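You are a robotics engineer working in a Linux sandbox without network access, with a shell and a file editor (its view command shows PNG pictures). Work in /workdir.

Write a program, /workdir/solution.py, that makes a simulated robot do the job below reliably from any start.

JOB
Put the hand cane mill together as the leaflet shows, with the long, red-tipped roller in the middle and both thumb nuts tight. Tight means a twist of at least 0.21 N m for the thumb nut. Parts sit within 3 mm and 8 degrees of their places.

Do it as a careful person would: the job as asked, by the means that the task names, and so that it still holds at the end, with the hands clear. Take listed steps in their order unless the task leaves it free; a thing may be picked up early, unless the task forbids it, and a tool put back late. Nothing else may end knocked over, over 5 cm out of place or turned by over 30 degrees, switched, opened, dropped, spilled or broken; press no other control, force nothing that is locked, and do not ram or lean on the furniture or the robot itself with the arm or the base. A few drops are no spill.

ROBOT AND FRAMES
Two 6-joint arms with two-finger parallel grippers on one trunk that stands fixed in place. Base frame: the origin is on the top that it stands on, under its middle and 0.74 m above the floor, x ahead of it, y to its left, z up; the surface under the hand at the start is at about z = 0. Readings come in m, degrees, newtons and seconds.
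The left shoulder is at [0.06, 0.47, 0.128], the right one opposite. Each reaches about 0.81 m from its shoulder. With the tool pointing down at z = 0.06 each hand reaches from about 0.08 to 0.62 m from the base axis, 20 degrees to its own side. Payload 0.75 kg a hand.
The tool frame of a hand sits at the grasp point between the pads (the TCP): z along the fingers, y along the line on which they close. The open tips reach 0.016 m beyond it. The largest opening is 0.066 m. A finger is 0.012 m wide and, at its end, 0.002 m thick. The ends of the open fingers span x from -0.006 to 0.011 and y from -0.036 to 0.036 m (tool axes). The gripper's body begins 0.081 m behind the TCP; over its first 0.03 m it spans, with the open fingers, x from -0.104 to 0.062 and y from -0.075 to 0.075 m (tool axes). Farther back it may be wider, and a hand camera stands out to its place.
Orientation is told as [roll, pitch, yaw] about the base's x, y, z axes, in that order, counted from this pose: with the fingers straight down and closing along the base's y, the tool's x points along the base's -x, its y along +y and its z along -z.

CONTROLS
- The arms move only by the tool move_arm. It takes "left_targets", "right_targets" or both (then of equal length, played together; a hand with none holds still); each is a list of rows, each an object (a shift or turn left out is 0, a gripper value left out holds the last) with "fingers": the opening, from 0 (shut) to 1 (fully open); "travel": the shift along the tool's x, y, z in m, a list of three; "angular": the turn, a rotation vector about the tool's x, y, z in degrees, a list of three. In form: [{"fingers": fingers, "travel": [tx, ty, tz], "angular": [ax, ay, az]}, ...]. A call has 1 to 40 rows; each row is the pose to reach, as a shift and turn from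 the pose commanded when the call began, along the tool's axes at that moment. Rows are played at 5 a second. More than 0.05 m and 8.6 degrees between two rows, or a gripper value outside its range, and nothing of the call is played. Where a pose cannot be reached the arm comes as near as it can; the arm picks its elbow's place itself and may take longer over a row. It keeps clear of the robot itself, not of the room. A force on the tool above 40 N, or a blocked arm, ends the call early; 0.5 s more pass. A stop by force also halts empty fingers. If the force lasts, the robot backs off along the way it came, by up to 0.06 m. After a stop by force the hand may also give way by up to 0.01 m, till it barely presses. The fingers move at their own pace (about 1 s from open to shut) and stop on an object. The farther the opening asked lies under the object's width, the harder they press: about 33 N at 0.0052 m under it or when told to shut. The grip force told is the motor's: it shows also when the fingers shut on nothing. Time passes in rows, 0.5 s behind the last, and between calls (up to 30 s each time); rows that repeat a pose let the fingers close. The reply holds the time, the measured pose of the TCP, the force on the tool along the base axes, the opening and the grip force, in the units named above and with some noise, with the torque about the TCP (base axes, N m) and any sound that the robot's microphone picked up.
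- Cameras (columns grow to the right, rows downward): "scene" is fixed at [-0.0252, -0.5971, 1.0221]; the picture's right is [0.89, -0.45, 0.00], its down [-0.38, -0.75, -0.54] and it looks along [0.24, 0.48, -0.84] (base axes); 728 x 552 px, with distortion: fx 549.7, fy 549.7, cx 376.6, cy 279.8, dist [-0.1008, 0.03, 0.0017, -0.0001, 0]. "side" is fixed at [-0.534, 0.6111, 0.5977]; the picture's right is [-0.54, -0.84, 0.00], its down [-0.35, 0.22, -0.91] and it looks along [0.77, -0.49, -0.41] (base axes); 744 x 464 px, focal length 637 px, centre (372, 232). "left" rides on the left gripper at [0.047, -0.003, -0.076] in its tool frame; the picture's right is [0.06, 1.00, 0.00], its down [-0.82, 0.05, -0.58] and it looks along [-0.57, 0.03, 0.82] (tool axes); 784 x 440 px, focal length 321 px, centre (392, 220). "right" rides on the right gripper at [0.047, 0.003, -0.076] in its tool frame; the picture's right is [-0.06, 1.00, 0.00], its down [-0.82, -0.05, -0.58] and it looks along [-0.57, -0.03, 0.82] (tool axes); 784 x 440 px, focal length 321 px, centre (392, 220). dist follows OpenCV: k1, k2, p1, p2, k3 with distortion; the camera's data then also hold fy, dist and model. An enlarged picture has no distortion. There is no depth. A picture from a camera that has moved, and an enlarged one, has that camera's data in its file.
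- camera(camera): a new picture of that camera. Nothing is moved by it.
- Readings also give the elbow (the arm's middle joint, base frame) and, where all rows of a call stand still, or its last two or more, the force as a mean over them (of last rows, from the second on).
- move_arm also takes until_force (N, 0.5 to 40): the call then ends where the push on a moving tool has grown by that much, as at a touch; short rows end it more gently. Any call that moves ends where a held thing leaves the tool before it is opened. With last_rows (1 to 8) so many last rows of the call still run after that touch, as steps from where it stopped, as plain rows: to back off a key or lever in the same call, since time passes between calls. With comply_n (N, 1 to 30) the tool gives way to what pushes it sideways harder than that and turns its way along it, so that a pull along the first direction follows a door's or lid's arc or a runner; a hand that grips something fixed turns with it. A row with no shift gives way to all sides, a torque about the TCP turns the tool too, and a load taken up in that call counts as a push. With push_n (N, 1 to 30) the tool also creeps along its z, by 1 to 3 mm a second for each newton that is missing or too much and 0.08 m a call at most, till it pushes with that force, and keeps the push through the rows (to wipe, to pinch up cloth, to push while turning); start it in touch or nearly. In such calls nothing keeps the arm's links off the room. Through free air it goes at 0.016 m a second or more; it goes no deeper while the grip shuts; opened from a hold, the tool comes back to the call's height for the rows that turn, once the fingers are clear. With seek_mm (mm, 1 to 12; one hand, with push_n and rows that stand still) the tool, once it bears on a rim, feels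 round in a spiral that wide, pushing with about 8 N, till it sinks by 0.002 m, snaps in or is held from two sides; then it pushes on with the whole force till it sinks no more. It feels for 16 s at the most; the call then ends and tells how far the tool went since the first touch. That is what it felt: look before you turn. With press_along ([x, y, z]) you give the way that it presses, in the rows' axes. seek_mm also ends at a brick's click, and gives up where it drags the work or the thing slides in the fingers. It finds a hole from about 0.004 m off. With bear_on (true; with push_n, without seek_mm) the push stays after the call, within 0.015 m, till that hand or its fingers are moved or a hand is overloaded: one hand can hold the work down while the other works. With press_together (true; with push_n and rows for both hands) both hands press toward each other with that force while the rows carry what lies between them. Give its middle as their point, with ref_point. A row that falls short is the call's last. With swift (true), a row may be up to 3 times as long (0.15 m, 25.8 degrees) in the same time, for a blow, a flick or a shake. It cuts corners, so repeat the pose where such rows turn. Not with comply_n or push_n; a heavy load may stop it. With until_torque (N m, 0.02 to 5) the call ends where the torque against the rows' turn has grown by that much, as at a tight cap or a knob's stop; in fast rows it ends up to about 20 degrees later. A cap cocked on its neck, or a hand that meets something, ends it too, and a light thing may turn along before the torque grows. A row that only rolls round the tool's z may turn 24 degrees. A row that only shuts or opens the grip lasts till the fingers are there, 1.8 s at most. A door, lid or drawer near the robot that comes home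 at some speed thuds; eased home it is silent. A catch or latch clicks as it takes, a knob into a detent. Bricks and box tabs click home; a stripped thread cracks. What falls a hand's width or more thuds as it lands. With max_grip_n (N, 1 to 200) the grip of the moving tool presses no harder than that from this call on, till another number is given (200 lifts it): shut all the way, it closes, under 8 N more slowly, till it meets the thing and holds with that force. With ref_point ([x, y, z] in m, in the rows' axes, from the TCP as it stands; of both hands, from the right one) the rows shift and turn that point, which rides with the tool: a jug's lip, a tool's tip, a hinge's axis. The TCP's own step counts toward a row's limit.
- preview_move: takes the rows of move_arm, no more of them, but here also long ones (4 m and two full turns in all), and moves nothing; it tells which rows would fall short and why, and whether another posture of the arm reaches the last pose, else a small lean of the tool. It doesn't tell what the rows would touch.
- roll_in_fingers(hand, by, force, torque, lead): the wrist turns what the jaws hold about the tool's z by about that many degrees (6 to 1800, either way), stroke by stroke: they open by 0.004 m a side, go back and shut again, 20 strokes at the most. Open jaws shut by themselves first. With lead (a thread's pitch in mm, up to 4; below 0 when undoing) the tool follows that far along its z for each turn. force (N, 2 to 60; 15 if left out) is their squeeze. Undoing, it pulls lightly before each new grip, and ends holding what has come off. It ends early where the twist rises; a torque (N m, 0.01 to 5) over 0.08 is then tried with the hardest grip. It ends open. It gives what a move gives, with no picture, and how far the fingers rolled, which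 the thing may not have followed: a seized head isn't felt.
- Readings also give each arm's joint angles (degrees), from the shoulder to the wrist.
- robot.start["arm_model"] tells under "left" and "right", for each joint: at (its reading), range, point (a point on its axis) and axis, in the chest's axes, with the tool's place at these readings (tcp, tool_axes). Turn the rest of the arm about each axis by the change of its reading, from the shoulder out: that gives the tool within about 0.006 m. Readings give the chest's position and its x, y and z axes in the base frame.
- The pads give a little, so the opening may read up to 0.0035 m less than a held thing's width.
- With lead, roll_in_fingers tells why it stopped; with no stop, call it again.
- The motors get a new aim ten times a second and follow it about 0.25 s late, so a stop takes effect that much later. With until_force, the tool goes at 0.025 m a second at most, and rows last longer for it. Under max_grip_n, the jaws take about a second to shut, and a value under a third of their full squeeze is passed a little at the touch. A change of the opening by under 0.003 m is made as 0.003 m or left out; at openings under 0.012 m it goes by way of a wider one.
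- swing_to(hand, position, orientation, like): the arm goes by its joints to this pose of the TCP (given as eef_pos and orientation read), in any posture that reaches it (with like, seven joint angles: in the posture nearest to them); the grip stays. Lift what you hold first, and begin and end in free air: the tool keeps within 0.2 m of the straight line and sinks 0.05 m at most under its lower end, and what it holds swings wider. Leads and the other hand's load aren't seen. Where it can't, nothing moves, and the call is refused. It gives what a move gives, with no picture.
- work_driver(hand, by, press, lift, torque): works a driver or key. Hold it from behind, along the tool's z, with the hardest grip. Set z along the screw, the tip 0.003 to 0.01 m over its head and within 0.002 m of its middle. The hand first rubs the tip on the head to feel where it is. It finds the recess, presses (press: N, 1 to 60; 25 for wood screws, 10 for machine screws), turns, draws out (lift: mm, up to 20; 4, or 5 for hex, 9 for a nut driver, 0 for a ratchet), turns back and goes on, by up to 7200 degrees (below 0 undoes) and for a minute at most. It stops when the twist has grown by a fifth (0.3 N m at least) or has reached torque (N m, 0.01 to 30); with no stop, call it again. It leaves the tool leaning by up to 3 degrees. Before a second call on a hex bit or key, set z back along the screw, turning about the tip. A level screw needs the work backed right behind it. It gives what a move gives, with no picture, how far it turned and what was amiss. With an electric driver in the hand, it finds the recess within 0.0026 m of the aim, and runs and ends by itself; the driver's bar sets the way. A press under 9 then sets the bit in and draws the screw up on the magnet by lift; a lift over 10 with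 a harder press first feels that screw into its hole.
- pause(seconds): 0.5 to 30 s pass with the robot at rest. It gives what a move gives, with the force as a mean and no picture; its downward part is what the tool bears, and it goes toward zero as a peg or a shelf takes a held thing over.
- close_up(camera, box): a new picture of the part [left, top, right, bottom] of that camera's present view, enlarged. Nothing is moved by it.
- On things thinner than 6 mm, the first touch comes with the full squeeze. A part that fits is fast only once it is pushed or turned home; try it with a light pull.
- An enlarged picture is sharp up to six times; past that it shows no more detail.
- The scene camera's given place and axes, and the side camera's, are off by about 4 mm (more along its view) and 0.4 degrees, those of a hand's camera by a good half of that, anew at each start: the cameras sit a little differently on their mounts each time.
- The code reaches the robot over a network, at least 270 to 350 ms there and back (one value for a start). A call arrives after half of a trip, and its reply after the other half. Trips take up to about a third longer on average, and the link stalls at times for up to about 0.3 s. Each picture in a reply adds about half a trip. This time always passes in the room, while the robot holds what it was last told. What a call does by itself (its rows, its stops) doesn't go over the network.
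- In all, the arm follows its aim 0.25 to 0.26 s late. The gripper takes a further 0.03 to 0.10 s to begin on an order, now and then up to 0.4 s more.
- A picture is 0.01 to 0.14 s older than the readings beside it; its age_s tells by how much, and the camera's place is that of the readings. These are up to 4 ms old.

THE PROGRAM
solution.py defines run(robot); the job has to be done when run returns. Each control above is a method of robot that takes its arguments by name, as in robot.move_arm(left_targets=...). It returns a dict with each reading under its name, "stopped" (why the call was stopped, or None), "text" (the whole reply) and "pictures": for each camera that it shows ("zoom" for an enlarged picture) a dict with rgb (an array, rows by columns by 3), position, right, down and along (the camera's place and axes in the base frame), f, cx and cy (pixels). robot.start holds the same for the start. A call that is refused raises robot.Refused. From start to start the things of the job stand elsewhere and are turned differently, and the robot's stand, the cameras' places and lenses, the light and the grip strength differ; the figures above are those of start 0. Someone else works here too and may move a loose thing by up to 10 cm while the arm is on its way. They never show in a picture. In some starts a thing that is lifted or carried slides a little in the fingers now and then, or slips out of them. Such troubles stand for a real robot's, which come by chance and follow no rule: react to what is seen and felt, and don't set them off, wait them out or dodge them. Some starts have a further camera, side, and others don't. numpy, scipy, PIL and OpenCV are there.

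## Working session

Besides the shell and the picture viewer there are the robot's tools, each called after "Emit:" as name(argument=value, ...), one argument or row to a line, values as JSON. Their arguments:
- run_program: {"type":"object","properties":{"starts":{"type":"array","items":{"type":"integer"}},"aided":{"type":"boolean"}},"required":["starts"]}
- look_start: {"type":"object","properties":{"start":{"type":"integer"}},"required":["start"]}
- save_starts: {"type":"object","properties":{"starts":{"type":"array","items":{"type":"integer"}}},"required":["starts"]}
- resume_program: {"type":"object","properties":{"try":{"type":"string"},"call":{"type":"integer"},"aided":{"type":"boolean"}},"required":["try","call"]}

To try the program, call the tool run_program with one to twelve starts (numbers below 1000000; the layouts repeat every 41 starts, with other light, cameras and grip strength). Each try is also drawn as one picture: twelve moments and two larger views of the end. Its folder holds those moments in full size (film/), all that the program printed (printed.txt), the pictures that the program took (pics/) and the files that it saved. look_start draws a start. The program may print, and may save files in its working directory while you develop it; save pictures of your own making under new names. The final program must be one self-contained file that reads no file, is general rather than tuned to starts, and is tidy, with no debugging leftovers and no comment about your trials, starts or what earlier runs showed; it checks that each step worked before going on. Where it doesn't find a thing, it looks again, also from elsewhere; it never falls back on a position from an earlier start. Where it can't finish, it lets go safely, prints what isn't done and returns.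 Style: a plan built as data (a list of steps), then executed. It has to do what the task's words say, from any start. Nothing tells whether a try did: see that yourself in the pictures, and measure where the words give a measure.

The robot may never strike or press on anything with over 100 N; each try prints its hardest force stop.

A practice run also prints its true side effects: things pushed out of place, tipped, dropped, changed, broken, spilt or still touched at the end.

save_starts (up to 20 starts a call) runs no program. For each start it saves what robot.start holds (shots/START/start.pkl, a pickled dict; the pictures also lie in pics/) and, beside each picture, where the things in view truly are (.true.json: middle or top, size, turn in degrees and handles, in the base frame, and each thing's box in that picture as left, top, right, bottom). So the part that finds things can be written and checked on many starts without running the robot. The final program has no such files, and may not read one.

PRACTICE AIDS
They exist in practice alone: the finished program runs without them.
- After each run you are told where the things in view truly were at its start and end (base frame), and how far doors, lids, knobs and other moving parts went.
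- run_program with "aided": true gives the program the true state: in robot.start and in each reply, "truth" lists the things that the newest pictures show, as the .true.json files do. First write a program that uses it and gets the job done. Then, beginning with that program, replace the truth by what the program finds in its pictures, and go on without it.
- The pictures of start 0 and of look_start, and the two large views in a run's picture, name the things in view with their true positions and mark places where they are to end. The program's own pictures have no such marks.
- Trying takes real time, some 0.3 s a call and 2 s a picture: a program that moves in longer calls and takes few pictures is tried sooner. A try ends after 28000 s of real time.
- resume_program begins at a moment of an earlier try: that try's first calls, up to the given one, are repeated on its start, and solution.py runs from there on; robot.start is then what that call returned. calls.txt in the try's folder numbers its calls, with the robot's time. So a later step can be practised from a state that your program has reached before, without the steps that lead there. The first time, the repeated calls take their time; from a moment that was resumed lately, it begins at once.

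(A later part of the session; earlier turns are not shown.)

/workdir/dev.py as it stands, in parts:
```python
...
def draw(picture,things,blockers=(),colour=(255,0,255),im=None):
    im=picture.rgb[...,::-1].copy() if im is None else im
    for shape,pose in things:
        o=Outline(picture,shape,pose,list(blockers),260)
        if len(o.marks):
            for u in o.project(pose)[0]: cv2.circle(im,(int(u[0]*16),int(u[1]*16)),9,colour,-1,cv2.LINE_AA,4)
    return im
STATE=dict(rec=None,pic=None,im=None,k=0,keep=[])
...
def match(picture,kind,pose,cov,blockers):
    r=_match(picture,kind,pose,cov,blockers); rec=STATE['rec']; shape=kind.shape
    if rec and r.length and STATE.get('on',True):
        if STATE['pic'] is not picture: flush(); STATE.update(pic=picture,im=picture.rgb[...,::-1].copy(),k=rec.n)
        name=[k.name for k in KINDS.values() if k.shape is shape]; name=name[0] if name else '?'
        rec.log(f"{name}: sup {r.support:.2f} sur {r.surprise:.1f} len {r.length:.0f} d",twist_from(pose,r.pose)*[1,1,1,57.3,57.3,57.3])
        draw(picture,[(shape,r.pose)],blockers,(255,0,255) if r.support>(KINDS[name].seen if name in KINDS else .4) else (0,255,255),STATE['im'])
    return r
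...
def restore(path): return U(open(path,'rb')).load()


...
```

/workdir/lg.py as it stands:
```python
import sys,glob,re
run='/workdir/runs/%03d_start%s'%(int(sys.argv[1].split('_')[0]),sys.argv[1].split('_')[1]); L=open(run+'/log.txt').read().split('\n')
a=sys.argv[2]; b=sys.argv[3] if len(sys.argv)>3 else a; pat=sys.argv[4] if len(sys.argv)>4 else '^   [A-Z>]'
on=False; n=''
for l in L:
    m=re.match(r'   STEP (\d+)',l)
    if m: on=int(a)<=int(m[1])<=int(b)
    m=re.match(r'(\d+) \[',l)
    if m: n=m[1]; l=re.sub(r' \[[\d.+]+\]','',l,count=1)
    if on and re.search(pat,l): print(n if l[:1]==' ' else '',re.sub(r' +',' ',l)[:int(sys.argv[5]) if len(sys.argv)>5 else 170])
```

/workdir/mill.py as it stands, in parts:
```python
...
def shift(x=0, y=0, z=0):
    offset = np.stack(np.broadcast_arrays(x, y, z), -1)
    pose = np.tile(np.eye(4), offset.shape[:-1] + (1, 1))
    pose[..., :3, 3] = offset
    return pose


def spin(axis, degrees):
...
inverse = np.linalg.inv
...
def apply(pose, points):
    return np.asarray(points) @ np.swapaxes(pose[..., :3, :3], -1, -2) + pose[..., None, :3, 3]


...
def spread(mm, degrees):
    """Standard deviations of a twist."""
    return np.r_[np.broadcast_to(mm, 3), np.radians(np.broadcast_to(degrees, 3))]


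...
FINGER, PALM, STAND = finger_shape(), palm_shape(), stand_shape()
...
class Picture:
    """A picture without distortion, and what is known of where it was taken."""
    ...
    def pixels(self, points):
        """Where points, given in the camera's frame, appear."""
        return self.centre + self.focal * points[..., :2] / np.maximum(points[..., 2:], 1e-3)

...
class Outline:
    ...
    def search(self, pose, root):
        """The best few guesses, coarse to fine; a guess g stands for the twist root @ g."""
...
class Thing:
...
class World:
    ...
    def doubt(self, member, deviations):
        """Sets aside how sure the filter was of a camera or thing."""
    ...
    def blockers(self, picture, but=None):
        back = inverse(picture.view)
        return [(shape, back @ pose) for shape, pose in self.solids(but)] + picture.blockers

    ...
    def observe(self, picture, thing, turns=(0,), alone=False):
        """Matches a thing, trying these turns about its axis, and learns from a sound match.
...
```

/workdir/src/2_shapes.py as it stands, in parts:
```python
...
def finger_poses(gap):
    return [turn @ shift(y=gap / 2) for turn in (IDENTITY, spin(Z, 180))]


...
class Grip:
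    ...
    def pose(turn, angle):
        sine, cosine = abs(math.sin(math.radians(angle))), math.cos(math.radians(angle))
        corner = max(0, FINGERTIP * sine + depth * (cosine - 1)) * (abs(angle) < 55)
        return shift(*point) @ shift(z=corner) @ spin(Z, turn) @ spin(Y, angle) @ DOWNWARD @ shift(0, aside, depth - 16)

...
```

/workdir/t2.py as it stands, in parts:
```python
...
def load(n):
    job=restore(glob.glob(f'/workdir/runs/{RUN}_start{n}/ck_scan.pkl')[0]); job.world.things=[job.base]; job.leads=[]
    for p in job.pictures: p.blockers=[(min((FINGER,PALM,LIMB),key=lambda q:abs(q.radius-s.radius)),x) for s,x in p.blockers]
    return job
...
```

```bash
cd /workdir; ls runs/035_start13/ov | awk '$1>="225" && $1<="292"' | tr '\n' ' '; cat last.py; python3 lg.py 35_13 3 3 '^   [a-z]|^2[3-8][0-9] (camera|close)' 150 | awk '$1>=226 && $1<=289'
```

```text
227.jpg 229.jpg 232.jpg 234.jpg 283.jpg 287.jpg 289.jpg import cv2,glob,numpy as np,sys
run=glob.glob(f'/workdir/runs/{sys.argv[1]}*')[0]; f=sorted(glob.glob(run+'/ov/*.jpg'),key=lambda x:int(x.split('/')[-1][:-4]))
a=sys.argv[2:]; crop=None
if a and ',' in a[-1]: crop=list(map(int,a.pop().split(',')))
f=f[int(a[0]):] if a and int(a[0])<0 else [f'{run}/ov/{int(k):03d}.jpg' for k in a]
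print([x.split('/')[-1] for x in f]); ims=[cv2.imread(x) for x in f]
if crop: ims=[cv2.resize(i[crop[1]:crop[3],crop[0]:crop[2]],None,fx=2,fy=2,interpolation=cv2.INTER_CUBIC) for i in ims]
h=max(i.shape[0] for i in ims); w=max(i.shape[1] for i in ims); ims=[cv2.copyMakeBorder(i,0,h-i.shape[0],0,w-i.shape[1],0) for i in ims]
c=max(1,min(len(ims),1600//w))
while len(ims)%c: ims.append(0*ims[0])
cv2.imwrite('/workdir/tmp/v.jpg',np.vstack([np.hstack(ims[i:i+c]) for i in range(0,len(ims),c)]))
227  long roller: sup 0.43 sur 1.8 len 1435 d [ 0.94 -3.5 -1.22 1.28 0. -0.7 ]
227  base: sup 0.53 sur 0.4 len 681 d [ 0.01 -0.05 0.03 -0.02 0.01 -0.04]
227  bronze bush: sup 0.50 sur 0.7 len 390 d [ 0.2 -0.09 -0.02 0.01 -0.07 0.02]
227  bronze bush: sup 0.49 sur 0.4 len 103 d [ 0.07 -0.16 -0.08 0.01 0. -0.01]
227  short roller: sup 0.53 sur 0.7 len 102 d [-0.19 0.1 -0.02 -0. 0.01 0.02]
229  long roller: sup 0.42 sur 0.2 len 1446 d [ 0.07 -0.31 -0.19 0.13 -0.01 0.14]
229  base: sup 0.52 sur 0.5 len 881 d [-0.02 -0.02 -0.07 0.01 -0.05 -0.05]
229  bronze bush: sup 0.50 sur 0.7 len 335 d [ 0.17 -0.11 -0.04 0.02 -0.05 0.01]
229  short roller: sup 0.36 sur 0.8 len 182 d [-0.09 0.05 -0. -0.05 0.1 0.05]
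229  bronze bush: sup 0.36 sur 0.3 len 110 d [-0.04 -0.1 0.06 0. -0.01 -0.01]
229  spacer tube: sup 0.62 sur 0.7 len 92 d [ 0.21 0.16 -0.03 -0.01 0.01 -0.02]
 232 camera t=None left 
232  long roller: sup 0.46 sur 0.5 len 1417 d [-0.28 -0.8 -0.37 0.34 -0.24 0.38]
232  base: sup 0.52 sur 1.0 len 1062 d [ 0.2 -0.09 0.13 -0.01 0.08 0.07]
232  thumb nut: sup 0.52 sur 1.2 len 181 d [ 0.34 -0.22 0.33 0.01 0.05 -0. ]
232  thumb nut: sup 0.49 sur 0.7 len 110 d [ 0.11 -0.24 0.05 0.02 0. 0.01]
232  bridge plate: sup 0.70 sur 0.5 len 67 d [-0.1 -0.11 0.03 0.02 -0.03 -0.01]
 234 camera t=None left 
234  long roller: sup 0.47 sur 0.1 len 1453 d [0.06 0.04 0.24 0.01 0.03 0.01]
234  base: sup 0.59 sur 1.0 len 1114 d [ 0.27 -0. -0. -0.04 0.05 -0.05]
234  thumb nut: sup 0.56 sur 0.6 len 231 d [ 0.1 -0.16 0.12 0. 0.04 -0.03]
234  bridge plate: sup 0.64 sur 0.4 len 161 d [ 0.04 0.05 0.04 0.02 -0. -0.05]
234  bronze bush: sup 0.68 sur 0.5 len 96 d [ 0.13 -0.05 -0.18 -0. 0. -0. ]
 283 camera t=None left 
283  base: sup 0.60 sur 0.8 len 1199 d [ 0.17 0. -0.1 0.03 0.06 -0.01]
283  bridge plate: sup 0.14 sur 0.3 len 286 d [ 0.07 0.02 0.04 -0.02 0.01 0.03]
283  thumb nut: sup 0.54 sur 0.4 len 193 d [ 0.07 -0.08 0.08 -0. -0.01 0.08]
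283  bronze bush: sup 0.58 sur 0.7 len 176 d [-0.03 0.3 0.07 0. -0.03 0.03]
283  thumb nut: sup 0.09 sur 0.1 len 157 d [ 0.04 0.01 -0. -0. -0.02 0.05]
283  long roller: sup 0.12 sur 2.5 len 958 d [-0.16 0.42 -1.94 -3.59 -0.37 0.4 ]
 287 camera t=None left 
287  base: sup 0.60 sur 1.1 len 863 d [ 0.33 0.12 -0.07 0. -0.03 0.04]
287  bridge plate: sup 0.19 sur 0.6 len 642 d [ 0.19 -0.06 -0.11 0.03 0.04 -0. ]
287  crank: sup 0.62 sur 0.6 len 358 d [-0.01 0.03 0.07 0.02 -0.13 0.23]
287  thumb nut: sup 0.10 sur 0.3 len 261 d [ 0.12 0.04 -0.04 0. -0. 0. ]
287  gear: sup 0.41 sur 0.1 len 223 d [-0.06 0.01 0. 0. -0. 0. ]
287  gear: sup 0.43 sur 0.3 len 179 d [-0.71 0.2 0.4 0.04 -0.07 0.09]
287  long roller: sup 0.13 sur 1.4 len 1022 d [-0.06 0.68 -0.43 1.54 1.24 -0.92]
 289 camera t=None left 
289  base: sup 0.62 sur 0.5 len 1182 d [ 0.07 0.04 -0.05 -0. 0.04 -0.04]
289  bridge plate: sup 0.41 sur 3.1 len 480 d [-0.28 0.76 -0.07 -0.2 -0. 0.29]
289  spacer tube: sup 0.35 sur 0.7 len 281 d [ 0.2 0.18 -0.09 -0.02 -0. -0.02]
289  spacer tube: sup 0.40 sur 0.7 len 278 d [ 0.24 0.09 -0.06 -0.01 -0.02 -0.02]
289  thumb nut: sup 0.53 sur 0.3 len 206 d [ 0.05 0.01 0.11 -0. 0. 0.04]
289  bronze bush: sup 0.48 sur 0.5 len 181 d [-0.01 -0.2 0.12 0.03 -0. -0. ]
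289  long roller: sup 0.18 sur 1.3 len 818 d [-0.06 -1.32 2.39 0.86 0.14 0.28]
```

```bash
cd /workdir; python3 last.py 035_start13 232 234 283 287
```

```text
['232.jpg', '234.jpg', '283.jpg', '287.jpg']
```

View /workdir/tmp/v.jpg

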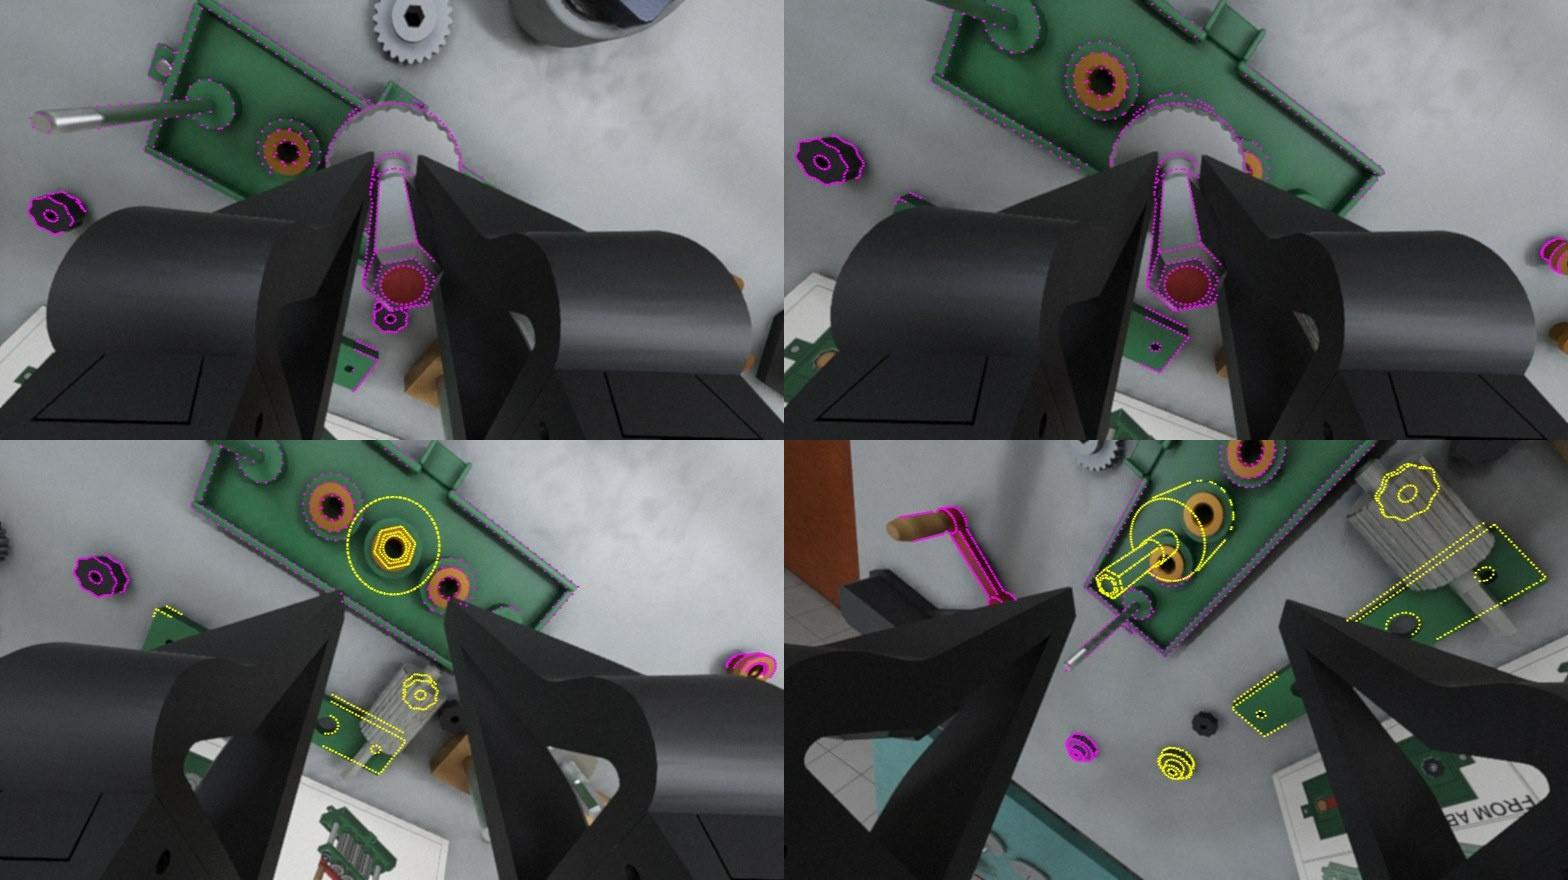

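```bash
cd /workdir; python3 last.py 035_start13 227 234 300,80,500,330; for s in 3 1 6 2 16 13; do echo == $s; python3 lg.py 35_$s 3 5 '^   (CHOOSE|LOAD|SEATED|STEP)' 100 | awk '/CHOOSE/{c=$0} /LOAD/{l=$0} /SEATED/{print c; print "   ", l; print "   ", $0}'; done
```

```text
['227.jpg', '234.jpg']
== 3
128  CHOOSE long roller [291. 157. -0.] 0/-4 left angle 14 w 14 tilt 14
    144  LOAD True [ 0.73 1.02 -0.67 0.6 0.18 0.34] gap 13.6
    152  SEATED [ 0.3 -0.7 -1.5] 0/-17
152  CHOOSE short roller [279. 446. -0.] 0/2 left angle 0 w 14 tilt 0
    169  LOAD True [ 0.81 1.27 -0.96 -0.31 0.11 -1.05] gap 13.5
    178  SEATED [ 0.3 -0.1 1.5] 1/-1
178  CHOOSE short roller [512. 261. 0.] 0/-41 left angle 21 w 14 tilt 21
    194  LOAD True [-1.35 0.43 -0.56 0.12 -0.18 -0.34] gap 13.5
    204  SEATED [ 0.5 -0.1 1.2] 1/-121
== 1
233  CHOOSE long roller [217. 92. 0.] 0/-11 left angle 14 w 14 tilt 14
    251  LOAD True [ 0.36 1.18 -0.08 0.14 -0.36 -0.68] gap 13.3
    261  SEATED [-0.1 0.7 0.1] 0/-15
261  CHOOSE short roller [557. 375. 0.] 0/-21 left angle 7 w 14 tilt 7
    278  LOAD True [-1.24 0.89 0.62 -0.22 1.19 -3.14] gap 13.3
    287  SEATED [0.3 0.2 2.9] 1/-75
== 6
196  CHOOSE long roller [480. 520. -0.] 0/44 left angle 7 w 14 tilt 7
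    212  LOAD True [-0.21 0.98 0.87 -0.59 -0.35 -0.21] gap 13.4
    222  SEATED [-0.2 0.1 -1.6] 0/-136
222  CHOOSE short roller [579. 401. 0.] 0/-3 left angle 0 w 14 tilt 0
    240  LOAD True [ 0.33 0.37 3.72 0.56 1.13 -0.38] gap 13.4
    247  SEATED [0.6 0.1 1.1] 1/-60
296  CHOOSE short roller [189. -31. -0.] 0/15 right angle 7 w 14 tilt 7
    313  LOAD True [ 0.36 0.49 -1.67 -0.26 -0.29 -0.48] gap 13.4
    323  SEATED [ 0.3 -0.1 1.9] 1/-45
== 2
148  CHOOSE long roller [468. 151. 24.] 90/-150 left angle 45 w 14 tilt 45
    172  LOAD True [ 0.45 -5.85 4.49 49.53 2.19 5.01] gap 13.5
    182  SEATED [ 0.6 0.1 -0.3] 0/30
199  CHOOSE short roller [556. 414. 0.] 0/-19 left angle 7 w 14 tilt 7
    214  LOAD True [ 0.58 0.6 -0.24 0.21 -0.46 -1.17] gap 13.2
    224  SEATED [0.9 0.1 0.5] 1/-105
224  CHOOSE short roller [276. 584. 0.] 0/-14 left angle 0 w 14 tilt 0
    242  LOAD True [ 0.69 1.1 1.57 1.83 -1.85 -0.12] gap 13.5
    252  SEATED [0.2 0.4 2.2] 0/-107
== 16
187  CHOOSE long roller [232. 48. 0.] 0/-36 right angle 7 w 14 tilt 7
    206  LOAD True [-0.16 0.22 1.68 0.06 -0.36 -0.64] gap 13.3
    216  SEATED [-0.2 0.4 -1.6] 0/-1
216  CHOOSE short roller [249. 192. 0.] 0/-25 left angle 21 w 14 tilt 21
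    234  LOAD True [-0.63 -0.23 0.58 -0.04 -0.15 -0.04] gap 13.3
    244  SEATED [-0.2 0.2 1. ] 1/-105
268  CHOOSE short roller [250. 41. -0.] 0/-45 right angle 7 w 14 tilt 7
    287  LOAD True [-0.76 1.51 -0.3 -0.64 -0.26 -1.04] gap 13.3
    294  SEATED [0.1 0.1 1.4] 1/-31
== 13
391  CHOOSE long roller [ 300. -101. -0.] 0/75 right angle 14 w 14 tilt 14
    407  LOAD True [ 2.04 -0.31 -0.77 0.42 0.29 -1.13] gap 13.4
    417  SEATED [-0.5 0.3 -1.7] 0/150
417  CHOOSE short roller [258. 141. 0.] 0/11 left angle 14 w 14 tilt 14
    434  LOAD True [-1.21 0.27 -0.25 0.5 0.03 1.31] gap 13.4
    444  SEATED [0.3 0.4 0.5] 0/-88
529  CHOOSE short roller [299. 2. -0.] 0/-91 right angle 7 w 14 tilt 7
    549  LOAD True [ 0.41 -0.15 1.05 -3.59 1.3 1.86] gap 13.4
    561  SEATED [0.5 0.2 0.3] 0/60
```

View /workdir/tmp/v.jpg

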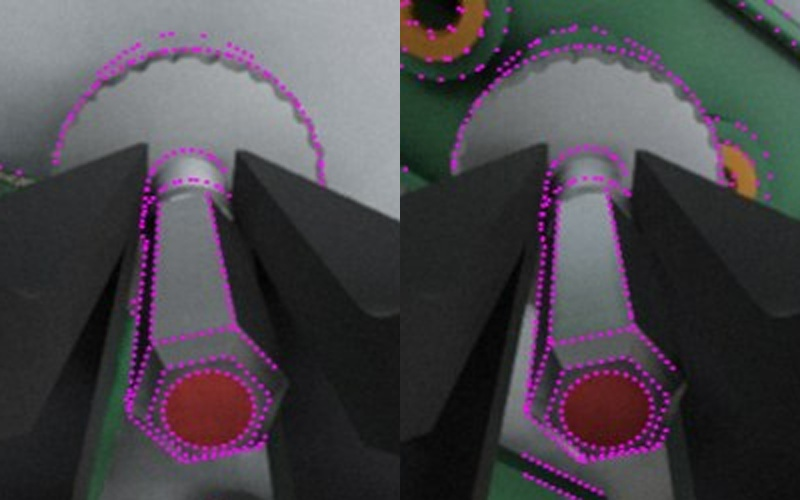

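```bash
cd /workdir; python3 - <<'E'
import json,glob
f=sorted(glob.glob('shots/3/pics/*scene*.true.json'))[0]
d=json.load(open(f))
for t in (d if isinstance(d,list) else d['things']): print({k:v for k,v in t.items() if k!='box'})
E
ls runs/035_start3/pics | head -8; ls runs/035_start3/pics | wc -l; cat runs/035_start3/pics/$(ls runs/035_start3/pics | grep json | sed -n 30p); cat geom.json | head -c 2500; cat mock.py | head -60
```

```text
{'name': 'bronze bush', 'centre': [0.337, 0.299, 0.009], 'size': [0.03, 0.029, 0.018], 'yaw': -28.0, 'tilt': 0, 'foot_top_z': [0.0, 0.018]}
{'name': 'short roller', 'centre': [0.51, 0.262, 0.064], 'size': [0.048, 0.048, 0.128], 'yaw': -41.0, 'tilt': 0, 'foot_top_z': [0.0, 0.129]}
{'name': 'gear', 'centre': [0.114, -0.116, 0.011], 'size': [0.049, 0.049, 0.022], 'yaw': -138.0, 'tilt': 0, 'foot_top_z': [0.0, 0.022]}
{'name': 'bronze bush', 'centre': [0.1, -0.031, 0.009], 'size': [0.03, 0.029, 0.018], 'yaw': 95.0, 'tilt': 0, 'foot_top_z': [0.0, 0.018]}
{'name': 'long roller', 'centre': [0.29, 0.158, 0.075], 'size': [0.048, 0.048, 0.15], 'yaw': 177.0, 'tilt': 0, 'foot_top_z': [0.0, 0.15]}
{'name': 'gear', 'centre': [0.382, -0.231, 0.011], 'size': [0.049, 0.049, 0.022], 'yaw': -100.0, 'tilt': 0, 'foot_top_z': [0.0, 0.022]}
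{'name': 'bronze bush', 'centre': [0.191, 0.099, 0.009], 'size': [0.03, 0.029, 0.018], 'yaw': 44.0, 'tilt': 0, 'foot_top_z': [0.0, 0.018]}
{'name': 'short roller', 'centre': [0.277, 0.445, 0.064], 'size': [0.048, 0.048, 0.128], 'yaw': 122.0, 'tilt': 0, 'foot_top_z': [0.0, 0.129]}
{'name': 'gear', 'centre': [0.187, -0.405, 0.011], 'size': [0.049, 0.049, 0.022], 'yaw': -5.0, 'tilt': 0, 'foot_top_z': [0.0, 0.022]}
{'name': 'spacer tube', 'centre': [0.425, 0.175, 0.062], 'size': [0.02, 0.02, 0.079], 'yaw': -90.0, 'tilt': 0, 'foot_top_z': [0.022, 0.101]}
{'name': 'spacer tube', 'centre': [0.425, 0.125, 0.062], 'size': [0.02, 0.02, 0.079], 'yaw': -90.0, 'tilt': 0, 'foot_top_z': [0.022, 0.101]}
{'name': 'bridge plate', 'centre': [0.434, -0.048, 0.006], 'size': [0.25, 0.05, 0.012], 'yaw': -79.0, 'tilt': 0, 'foot_top_z': [0.0, 0.012]}
{'name': 'crank', 'centre': [0.194, -0.053, 0.037], 'size': [0.133, 0.03, 0.073], 'yaw': 77.0, 'tilt': 0, 'foot_top_z': [0.0, 0.073]}
{'name': 'thumb nut', 'centre': [0.197, -0.198, 0.009], 'size': [0.032, 0.032, 0.017], 'yaw': -109.0, 'tilt': 0, 'foot_top_z': [0.0, 0.017]}
{'name': 'thumb nut', 'centre': [0.46, -0.384, 0.009], 'size': [0.032, 0.032, 0.017], 'yaw': -144.0, 'tilt': 0, 'foot_top_z': [0.0, 0.017]}
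{'name': 'draining block', 'centre': [0.425, 0.265, 0.02], 'size': [0.33, 0.07, 0.04], 'yaw': -90.0, 'tilt': 0, 'foot_top_z': [0.0, 0.04]}
000_left.json
000_left.png
000_right.json
000_right.png
000_scene.json
000_scene.png
000_side.json
000_side.png
352
{"position": [0.4235, -0.4662, 0.4385], "right": [0.8386, -0.5437, -0.0343], "down": [-0.5414, -0.8388, 0.0576], "along": [-0.06, -0.0297, -0.9977], "f": 320.6, "cx": 392.0, "cy": 220.0, "age_s": 0.116}{"pitch": 49.48893587621151, "stud": 104.98058680120442, "fl_z": 35.92955547301363, "fl_t": 5.9846904722790475, "fl_r": 14.946492564518591, "ch_r": 8.63173809914687, "bore_r": 7.284565701627557, "ch_d": 1.2965809479659913, "boss_r": 20.962070131616056, "sb_r": 14.92273585633084, "sb_z": 29.62298589062348, "stud_r": 3.994392944418976, "stud_z": 139.23487056844968, "tip_r": 3.169591850004844, "tx": 54.39667338313849, "ty": 134.53269277670339, "rim_z": 26.371297262089957, "rim_w": 5.0789374876345175, "floor_z": 16.0, "scr_y": 147.16101261007157, "scr_z": 10.59688346392046, "scr_r": 4.65268036403979, "tab_w": 11.716124752758885, "tab_y": 156.78486269867676, "tab_z": 7.670981079539906, "sp_w": 16.0, "sp_x": 72.0, "b_h": 18.0, "b_sr": 10.017029890369967, "pl_x": 24.935283233373536, "pl_y": 124.86593523996336, "pl_h": 12.0, "pl_R": 10.847404801956296, "pl_r": 4.796854767900315, "ro_r": 23.834109815257047, "ro_z0": 15.325430577269701, "ro_z1": 84.06951118885064, "ro_j": 6.936456977597189, "ro_z2": 105.30927481594819, "hex_r": 6.544404118305738, "hex_t": 4.800851541808027, "ro_s": 128.158621451161, "ro_l": 148.58756003906956, "tu_r": 9.987108439700544, "tu_h": 79.0, "tu_c": 5.685026584422852, "tu_b": 4.411866971399678, "g_h": 22.0, "g_t": 12.02090055255541, "g_hub": 13.440698712738596, "g_hex": 7.026990379580325, "g_ro": 24.6, "g_ri":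 22.0, "n_ro": 14.118438855277565, "n_ri": 15.948190882318148, "n_h": 16.938635956180775, "n_b": 3.820991499732676, "c_r": 14.909660931378834, "c_h": 18.058310624046214, "c_hex": 7.187057437553929, "c_L": 104.94609716791294, "c_r2": 12.844449338107502, "c_h2": 15.480064970652906, "c_w": 8.468484897182018, "c_z0": 2.214822636028716, "c_z1": 14.311748370653133, "c_k": 11.395920265299635, "c_kz": 73.00000000005937, "bl_x": 35.01143702770536, "bl_y": 165.06484378628778, "bl_h": 21.62603802502553, "bl_r": 7.0, "bl_p": 90.0, "bl_0": -40.0}"""kinematic stand-in: perfect arm, no pictures (vision stubbed)"""
import dev
from dev import *
class Mock:
    class Refused(Exception): pass
    def __init__(s,start):
        s.start=start; s.aim={}; s.gap={'left':.066,'right':.066}; s.t=0; s.calls=0
        for h in s.gap: s.aim[h]=Arm(s,h).read_pose
    def reply(s):
        s.calls+=1; r=dict(stopped=None,text='',t=s.t)
        for h in s.gap:
            a=Arm.__new__(Arm); a.side=-1 if h=='left' else 1; sh=shift(60,-470*a.side,128); q=a.solve(inverse(sh)@s.aim[h]); assert np.isfinite(q).all()
            sag=.0036*(np.linalg.norm(a.links(q)[1][:2,3])-80); M=sh@a.links(q+[0,sag,.45,0,0,0])[-1]
            r[h+'_eef_pos']=M[:3,3]/1000; r[h+'_orientation']=Rotation.from_matrix((M@DOWNWARD)[:3,:3]).as_euler('xyz',degrees=True); r[h+'_finger_gap']=s.gap[h]
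        return r
    def swing_to(s,hand,position,orientation,like):
        o=orientation; s.aim[hand]=shift(*np.array(position)*1000)@spin(Z,o[2])@spin(Y,o[1])@spin(X,o[0])@DOWNWARD; s.t+=2; return s.reply()
    def move_arm(s,**k):
        for h in s.gap:
            rows=k.get(h+'_targets')
            if not rows: continue
            assert len(rows)<=40; prev=np.zeros(6); s.t+=.2*len(rows)+.85
            for w in rows:
                v=np.r_[w['travel'],w['angular']]; d=twist_from(nudge(IDENTITY,prev*[1,1,1,.01745,.01745,.01745]),nudge(IDENTITY,v*[1,1,1,.01745,.01745,.01745]))
                assert np.linalg.norm(d[:3])<.05 and np.degrees(np.linalg.norm(d[3:]))<8.6 and np.linalg.norm(v[3:])<172,(v,prev); prev=v
                if 'fingers' in w: s.gap[h]=w['fingers']*.066 or s.width/1000
            s.aim[h]=s.aim[h]@nudge(IDENTITY,np.r_[v[:3]*1000,np.radians(v[3:])])
        return s.reply()
    def roll_in_fingers(s,**k): return s.reply()
def shots(n):
    import json,glob
    st=pickle.load(open(f'/workdir/shots/{n}/start.pkl','rb')); th={}
    for f in glob.glob(f'/workdir/shots/{n}/pics/*.true.json'):
        for t in json.load(open(f))['things']: th[(t['name'],tuple(t['centre']))]=t
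    return st,list(th.values())
```

```bash
cd /workdir; cat > pics.py <<'E'
"""pictures of a run, as Picture objects calibrated by a checkpoint"""
import dev,re,json,glob
from dev import *
class FakeRec:
    def log(s,*a): pass
    n=0
def load_job(run,tag):
    dev.STATE['rec']=None
    return restore(f'/workdir/runs/{run}/ck_{tag}.pkl')
def index(run):
    """call number -> (file stem, camera, gaps)"""
    files=sorted(f[:-5] for f in glob.glob(f'/workdir/runs/{run}/pics/*.json') if not f.split('/')[-1].startswith('000') and 'true' not in f)
    out={}; gap={'l':66,'r':66}; k=0
    for l in open(f'/workdir/runs/{run}/log.txt'):
        mm=re.match(r'(\d+) \[\S+ (\w+) t=\S+ (\w+)?',l)
        if not mm: continue
        g=re.search(r' ([lr]) \[.* gap ([\d.]+)',l)
        if g: gap[g[1]]=float(g[2])
        if mm[2] in('camera','close_up'): out[int(mm[1])]=(files[k],mm[3],dict(gap),mm[2]); k+=1
    return out
def picture(job,entry):
    stem,name,gap,_=entry; d=json.load(open(stem+'.json')); d['rgb']=cv2.imread(stem+'.png')[...,::-1].copy()
    cam=next(c for c in job.arms+job.cameras if c.name==name); bl=[]
    if isinstance(cam,Arm):
        bl=[(FINGER,inverse(cam.mount)@p) for p in finger_poses(gap[name[0]])]
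    return Picture(cam,d,bl)
E
python3 - <<'E'
from pics import *
ix=index('035_start1')
for c in range(318,335):
    if c in ix: print(c,ix[c])
E
python3 lg.py 35_1 5 5 '^   (CHOOSE|LOAD|FORGET|ADD|CANDS|>|SEATED)' 200 | head -20
```

```text
321 ('/workdir/runs/035_start1/pics/363_right', 'right', {'l': 65.9, 'r': 65.9}, 'camera')
322 ('/workdir/runs/035_start1/pics/364_zoom', 'right', {'l': 65.9, 'r': 65.9}, 'close_up')
324 ('/workdir/runs/035_start1/pics/366_right', 'right', {'l': 65.9, 'r': 65.9}, 'camera')
325 ('/workdir/runs/035_start1/pics/367_zoom', 'right', {'l': 65.9, 'r': 65.9}, 'close_up')
328 ('/workdir/runs/035_start1/pics/371_scene', 'scene', {'l': 65.9, 'r': 65.9}, 'camera')
329 ('/workdir/runs/035_start1/pics/372_side', 'side', {'l': 65.9, 'r': 65.9}, 'camera')
330 ('/workdir/runs/035_start1/pics/373_zoom', 'scene', {'l': 65.9, 'r': 65.9}, 'close_up')
331 ('/workdir/runs/035_start1/pics/374_zoom', 'side', {'l': 65.9, 'r': 65.9}, 'close_up')
333 ('/workdir/runs/035_start1/pics/376_left', 'left', {'l': 65.9, 'r': 65.9}, 'camera')
287  CHOOSE short roller [473. 334. 24.] 90/21 left angle 105 w 48 tilt 15
296  LOAD True [-1.06 1.52 -2.2 -0.18 -0.74 -0.08] gap 46.6
298  LOAD True [-1.23 1.58 -2.39 -0.1 -0.99 -0.05] gap 46.6
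302  LOAD True [-1.75 1.51 -2.47 0.06 -1.35 0. ] gap 47.0
308  CHOOSE short roller [439. 64. 24.] 90/-0 right angle 45 w 14 tilt 45
316  FORGET short roller [439. 64. 24.]
316  > Trying to fit the right roller: the short roller is not where it was
331  CANDS sro90(439,-2)=0.29 sro90(439,25)=0.23 sro90(439,25)=0.22 sro0(329,-30)=0.13 sro0(331,8)=0.12 sro0(337,24)=0.08 cpu 123
365  CANDS sro90(439,-2)=0.40 sro90(439,23)=0.30 sro90(528,-121)=0.23 sro90(531,-99)=0.19 sro0(401,166)=0.13 sro90(538,-134)=0.12 sro0(489,-752)=0.11 sro0(449,-752)=0.10 sro0(417,180)=0.07 cpu 137
378  CANDS sro90(439,-1)=0.29 sro90(439,24)=0.26 sro90(439,26)=0.25 sro0(399,-2)=0.09 sro0(441,31)=0.07 sro0(453,-28)=0.07 cpu 139
390  CANDS sro90(534,-150)=0.23 sro90(530,-124)=0.19 sro90(520,-137)=0.19 sro0(552,-131)=0.17 sro0(543,-145)=0.12 sro0(558,-183)=0.11 cpu 141
390  > Trying to fit the right roller: cannot find a short roller
425  CANDS sro90(439,0)=0.36 sro90(439,-2)=0.36 sro90(519,-119)=0.22 sro90(536,-139)=0.19 sro90(513,-155)=0.16 sro0(415,178)=0.14 sro0(403,166)=0.13 sro0(449,-752)=0.12 sro0(397,198)=0.10 cpu 157
438  CANDS sro90(439,-2)=0.28 sro90(439,25)=0.23 sro90(437,40)=0.15 sro0(438,14)=0.10 sro0(450,-2)=0.08 sro0(447,32)=0.07 cpu 159
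450  CANDS sro90(528,-149)=0.23 sro90(532,-177)=0.22 sro90(526,-123)=0.21 sro0(553,-177)=0.15 sro0(567,-161)=0.13 sro0(519,-173)=0.11 cpu 161
450  > Trying to fit the right roller: cannot find a short roller
484  CANDS sro90(439,-0)=0.35 sro90(519,-119)=0.23 sro90(444,11)=0.22 sro90(536,-139)=0.18 sro0(322,42)=0.17 sro90(513,-155)=0.16 sro0(401,166)=0.13 sro0(449,-752)=0.12 sro0(489,-752)=0.12 cpu 177
497  CANDS sro90(439,-2)=0.29 sro90(439,25)=0.24 sro90(439,42)=0.16 sro0(441,14)=0.10 sro0(455,-28)=0.08 sro0(443,33)=0.07 cpu 179
509  CANDS sro90(527,-147)=0.25 sro90(526,-123)=0.23 sro90(546,-126)=0.21 sro0(553,-177)=0.15 sro0(521,-181)=0.12 sro0(539,-179)=0.06 cpu 180
509  > Trying to fit the right roller: cannot find a short roller
```

```bash
cd /workdir; cat > t3.py <<'E'
from pics import *
run='035_start1'; job=load_job(run,'fail'); ix=index(run); W=job.world
ims=[]
guess=Thing(SHORT,shift(439,-2)@spin(Z,0)@SHORT.rests[1]); W.doubt(guess,spread((4,4,.3),(.2,.2,4)))
for c in (322,325,330,331):
    p=picture(job,ix[c]); r=W.observe(p,guess,SHORT.yaws,alone=True); print(c,round(r.support,2),round(r.length),guess.middle,ang(guess.pose))
    im=draw(p,[(SHORT.shape,r.pose)],W.blockers(p,guess)); u=p.pixels(apply(r.pose,SHORT.shape.middle)[0]).astype(int); s=int(95*p.focal/r.pose[2,3])
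    cut=lambda i:cv2.resize(cv2.getRectSubPix(i,(2*s,2*s),tuple(map(float,u))),(400,400),interpolation=cv2.INTER_CUBIC)
    ims.append(np.vstack([cut(p.rgb[...,::-1].copy()),cut(im)]))
cv2.imwrite('tmp/v.jpg',np.hstack(ims))
E
python3 t3.py
```

```text
322 0.11 899 [439.    -2.    23.85] 90/0
325 0.13 974 [439.    -2.    23.85] 90/0
330 0.07 681 [439.    -2.    23.85] 90/0
331 0.13 472 [439.    -2.    23.85] 90/0
```

View /workdir/tmp/v.jpg

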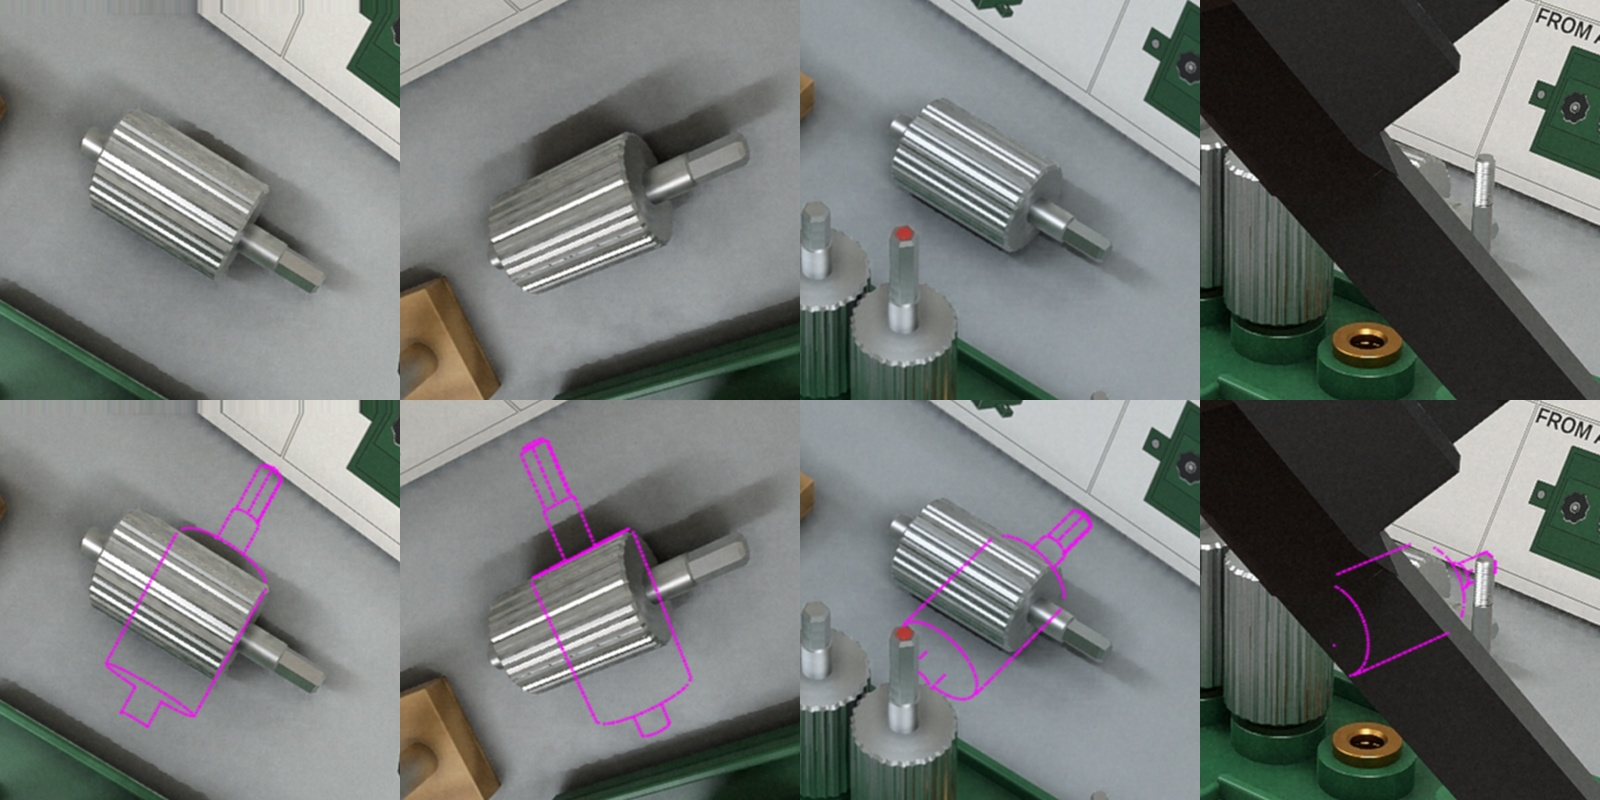

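```bash
cd /workdir; sed -i 's/@spin(Z,0)@SHORT/@spin(Z,-90)@SHORT/; s/(400,400)/(520,520)/; s/(322,325,330,331)/(322,325,330)/; s/int(95\*p/int(80*p/' t3.py; python3 t3.py
```

```text
322 0.43 936 [438.8   -1.66  24.28] 90/-101
325 0.47 1005 [439.04  -2.07  24.28] 90/152
330 0.4 879 [439.03  -2.05  24.21] 90/122
```

View /workdir/tmp/v.jpg

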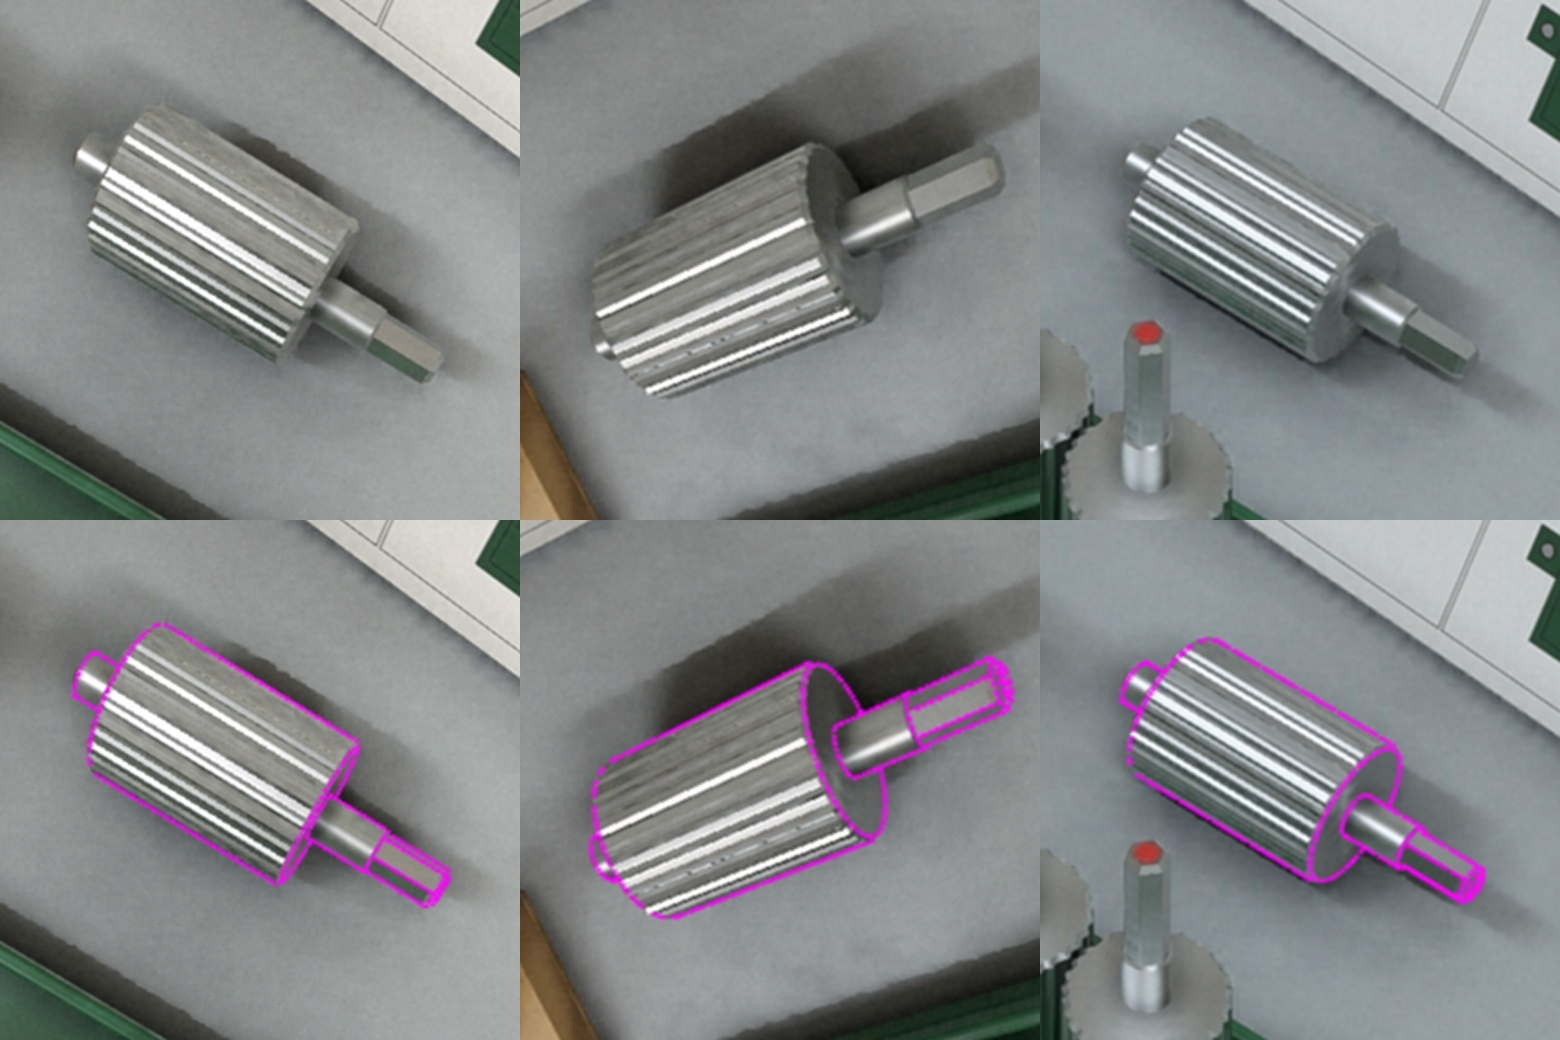

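```bash
cd /workdir; python3 lg.py 35_1 5 5 '^   [a-z]' 150 | awk '$1==308||$1==316'; python3 lg.py 35_13 7 7 '^   (spacer)' 150 | awk '$1>=615&&$1<=670'; python3 lg.py 35_13 5 5 '^   (short)' 150 | awk '$1==449'; python3 - <<'E'
import cv2,numpy as np
a=[cv2.imread(f) for f in ('runs/035_start1/ov/316.jpg','runs/035_start13/ov/449.jpg','runs/035_start13/ov/617.jpg','runs/035_start13/ov/634.jpg')]
cv2.imwrite('tmp/v.jpg',np.vstack([np.hstack(a[:2]),np.hstack(a[2:])]))
E
```

```text
308  base: sup 0.44 sur 0.6 len 399 d [-0.02 0.12 -0.05 0. -0.06 0.03]
308  bridge plate: sup 0.66 sur 0.2 len 350 d [ 0.09 0.04 0.03 0.02 0.01 -0.02]
308  crank: sup 0.64 sur 0.5 len 321 d [-0.26 -0.02 0.09 0.02 -0.01 0.03]
308  gear: sup 0.54 sur 0.3 len 252 d [-0.02 -0.1 0.02 0.01 0.01 -0.01]
308  gear: sup 0.45 sur 0.8 len 193 d [ 0.07 -0.39 0.04 0.02 -0.01 0.02]
308  short roller: sup 0.47 sur 4.6 len 138 d [ 0.91 -1.89 1.02 0.22 0.12 -0.27]
308  short roller: sup 0.49 sur 3.3 len 748 d [ 9.56 0.29 -0.05 -0.08 -0.31 0.25]
308  short roller: sup 0.48 sur 3.3 len 750 d [ 9.62 0.29 -0.05 -0.09 -0.38 0.29]
308  short roller: sup 0.48 sur 3.3 len 755 d [ 9.51 0.3 -0.07 -0.12 -0.23 0.19]
308  short roller: sup 0.51 sur 3.3 len 748 d [ 9.57 0.29 -0.06 -0.08 -0.3 0.25]
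308  short roller: sup 0.53 sur 3.3 len 750 d [ 9.51 0.29 -0.06 -0.08 -0.25 0.18]
316  base: sup 0.36 sur 1.2 len 477 d [ 0.19 0.23 -0.1 0. 0.03 -0.09]
316  spacer tube: sup 0.52 sur 0.8 len 258 d [-0.37 0.24 -0.03 -0.03 -0.05 0.03]
316  long roller: sup 0.78 sur 1.6 len 110 d [ 0.32 -0.32 -0.48 -0.01 -0.05 0.03]
316  spacer tube: sup 0.65 sur 0.3 len 82 d [-0.12 0.07 -0.01 -0.01 -0.01 0. ]
316  short roller: sup 0.28 sur 0.7 len 954 d [-0.57 -0.15 -1.63 0.03 -0.27 0.05]
316  short roller: sup 0.21 sur 0.8 len 948 d [-0.79 -0.3 -2.11 0.02 -0.4 0.06]
316  short roller: sup 0.18 sur 0.9 len 951 d [-0.37 -0.16 -1.83 0.07 -0.11 -0. ]
316  short roller: sup 0.19 sur 0.6 len 926 d [-0.46 -0.33 -1.76 -0.02 0.08 -0.01]
316  short roller: sup 0.25 sur 1.1 len 951 d [-0.41 -0.17 -2.06 0.11 -0.18 -0.02]
617  spacer tube: sup 0.36 sur 0.5 len 428 d [-0.09 -0.75 -0.53 -0.07 0.02 0.04]
623  spacer tube: sup 0.52 sur 0.6 len 239 d [ 0.02 -0.13 -0. -0.07 -0.1 0.16]
634  spacer tube: sup 0.69 sur 0.7 len 295 d [ 0.01 -0.24 0.13 -0.02 0.05 0.04]
634  spacer tube: sup 0.42 sur 0.3 len 408 d [-0.04 -0.09 -0.01 0.03 -0.01 -0.02]
638  spacer tube: sup 0.61 sur 1.1 len 239 d [ 0.26 -0.19 -0.21 0. -0.05 -0. ]
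652  spacer tube: sup 0.69 sur 0.9 len 439 d [ 0.14 0.1 -0.06 0.03 -0.08 -0.03]
652  spacer tube: sup 0.42 sur 0.2 len 408 d [0.1 0.03 0.08 0.01 0.01 0. ]
656  spacer tube: sup 0.60 sur 0.5 len 236 d [ 0.13 0.01 -0.04 0.04 -0.01 -0.01]
670  spacer tube: sup 0.49 sur 0.4 len 378 d [-0.18 -0.34 -0.17 0.04 0.05 0.04]
449  short roller: sup 0.18 sur 1.5 len 861 d [ 0.02 -0.19 0.14 -0.21 -0.29 0.05]
449  short roller: sup 0.19 sur 1.1 len 932 d [-0.12 0.94 3.03 0.07 -0.02 0.02]
449  short roller: sup 0.17 sur 1.2 len 914 d [-0.12 1. 3.52 0.06 0.02 -0. ]
449  short roller: sup 0.18 sur 1.1 len 938 d [ 0.28 0.93 3.18 0.03 0.53 -0.14]
449  short roller: sup 0.18 sur 1.2 len 929 d [-0.13 0.95 3.26 0.09 -0.01 0.01]
```

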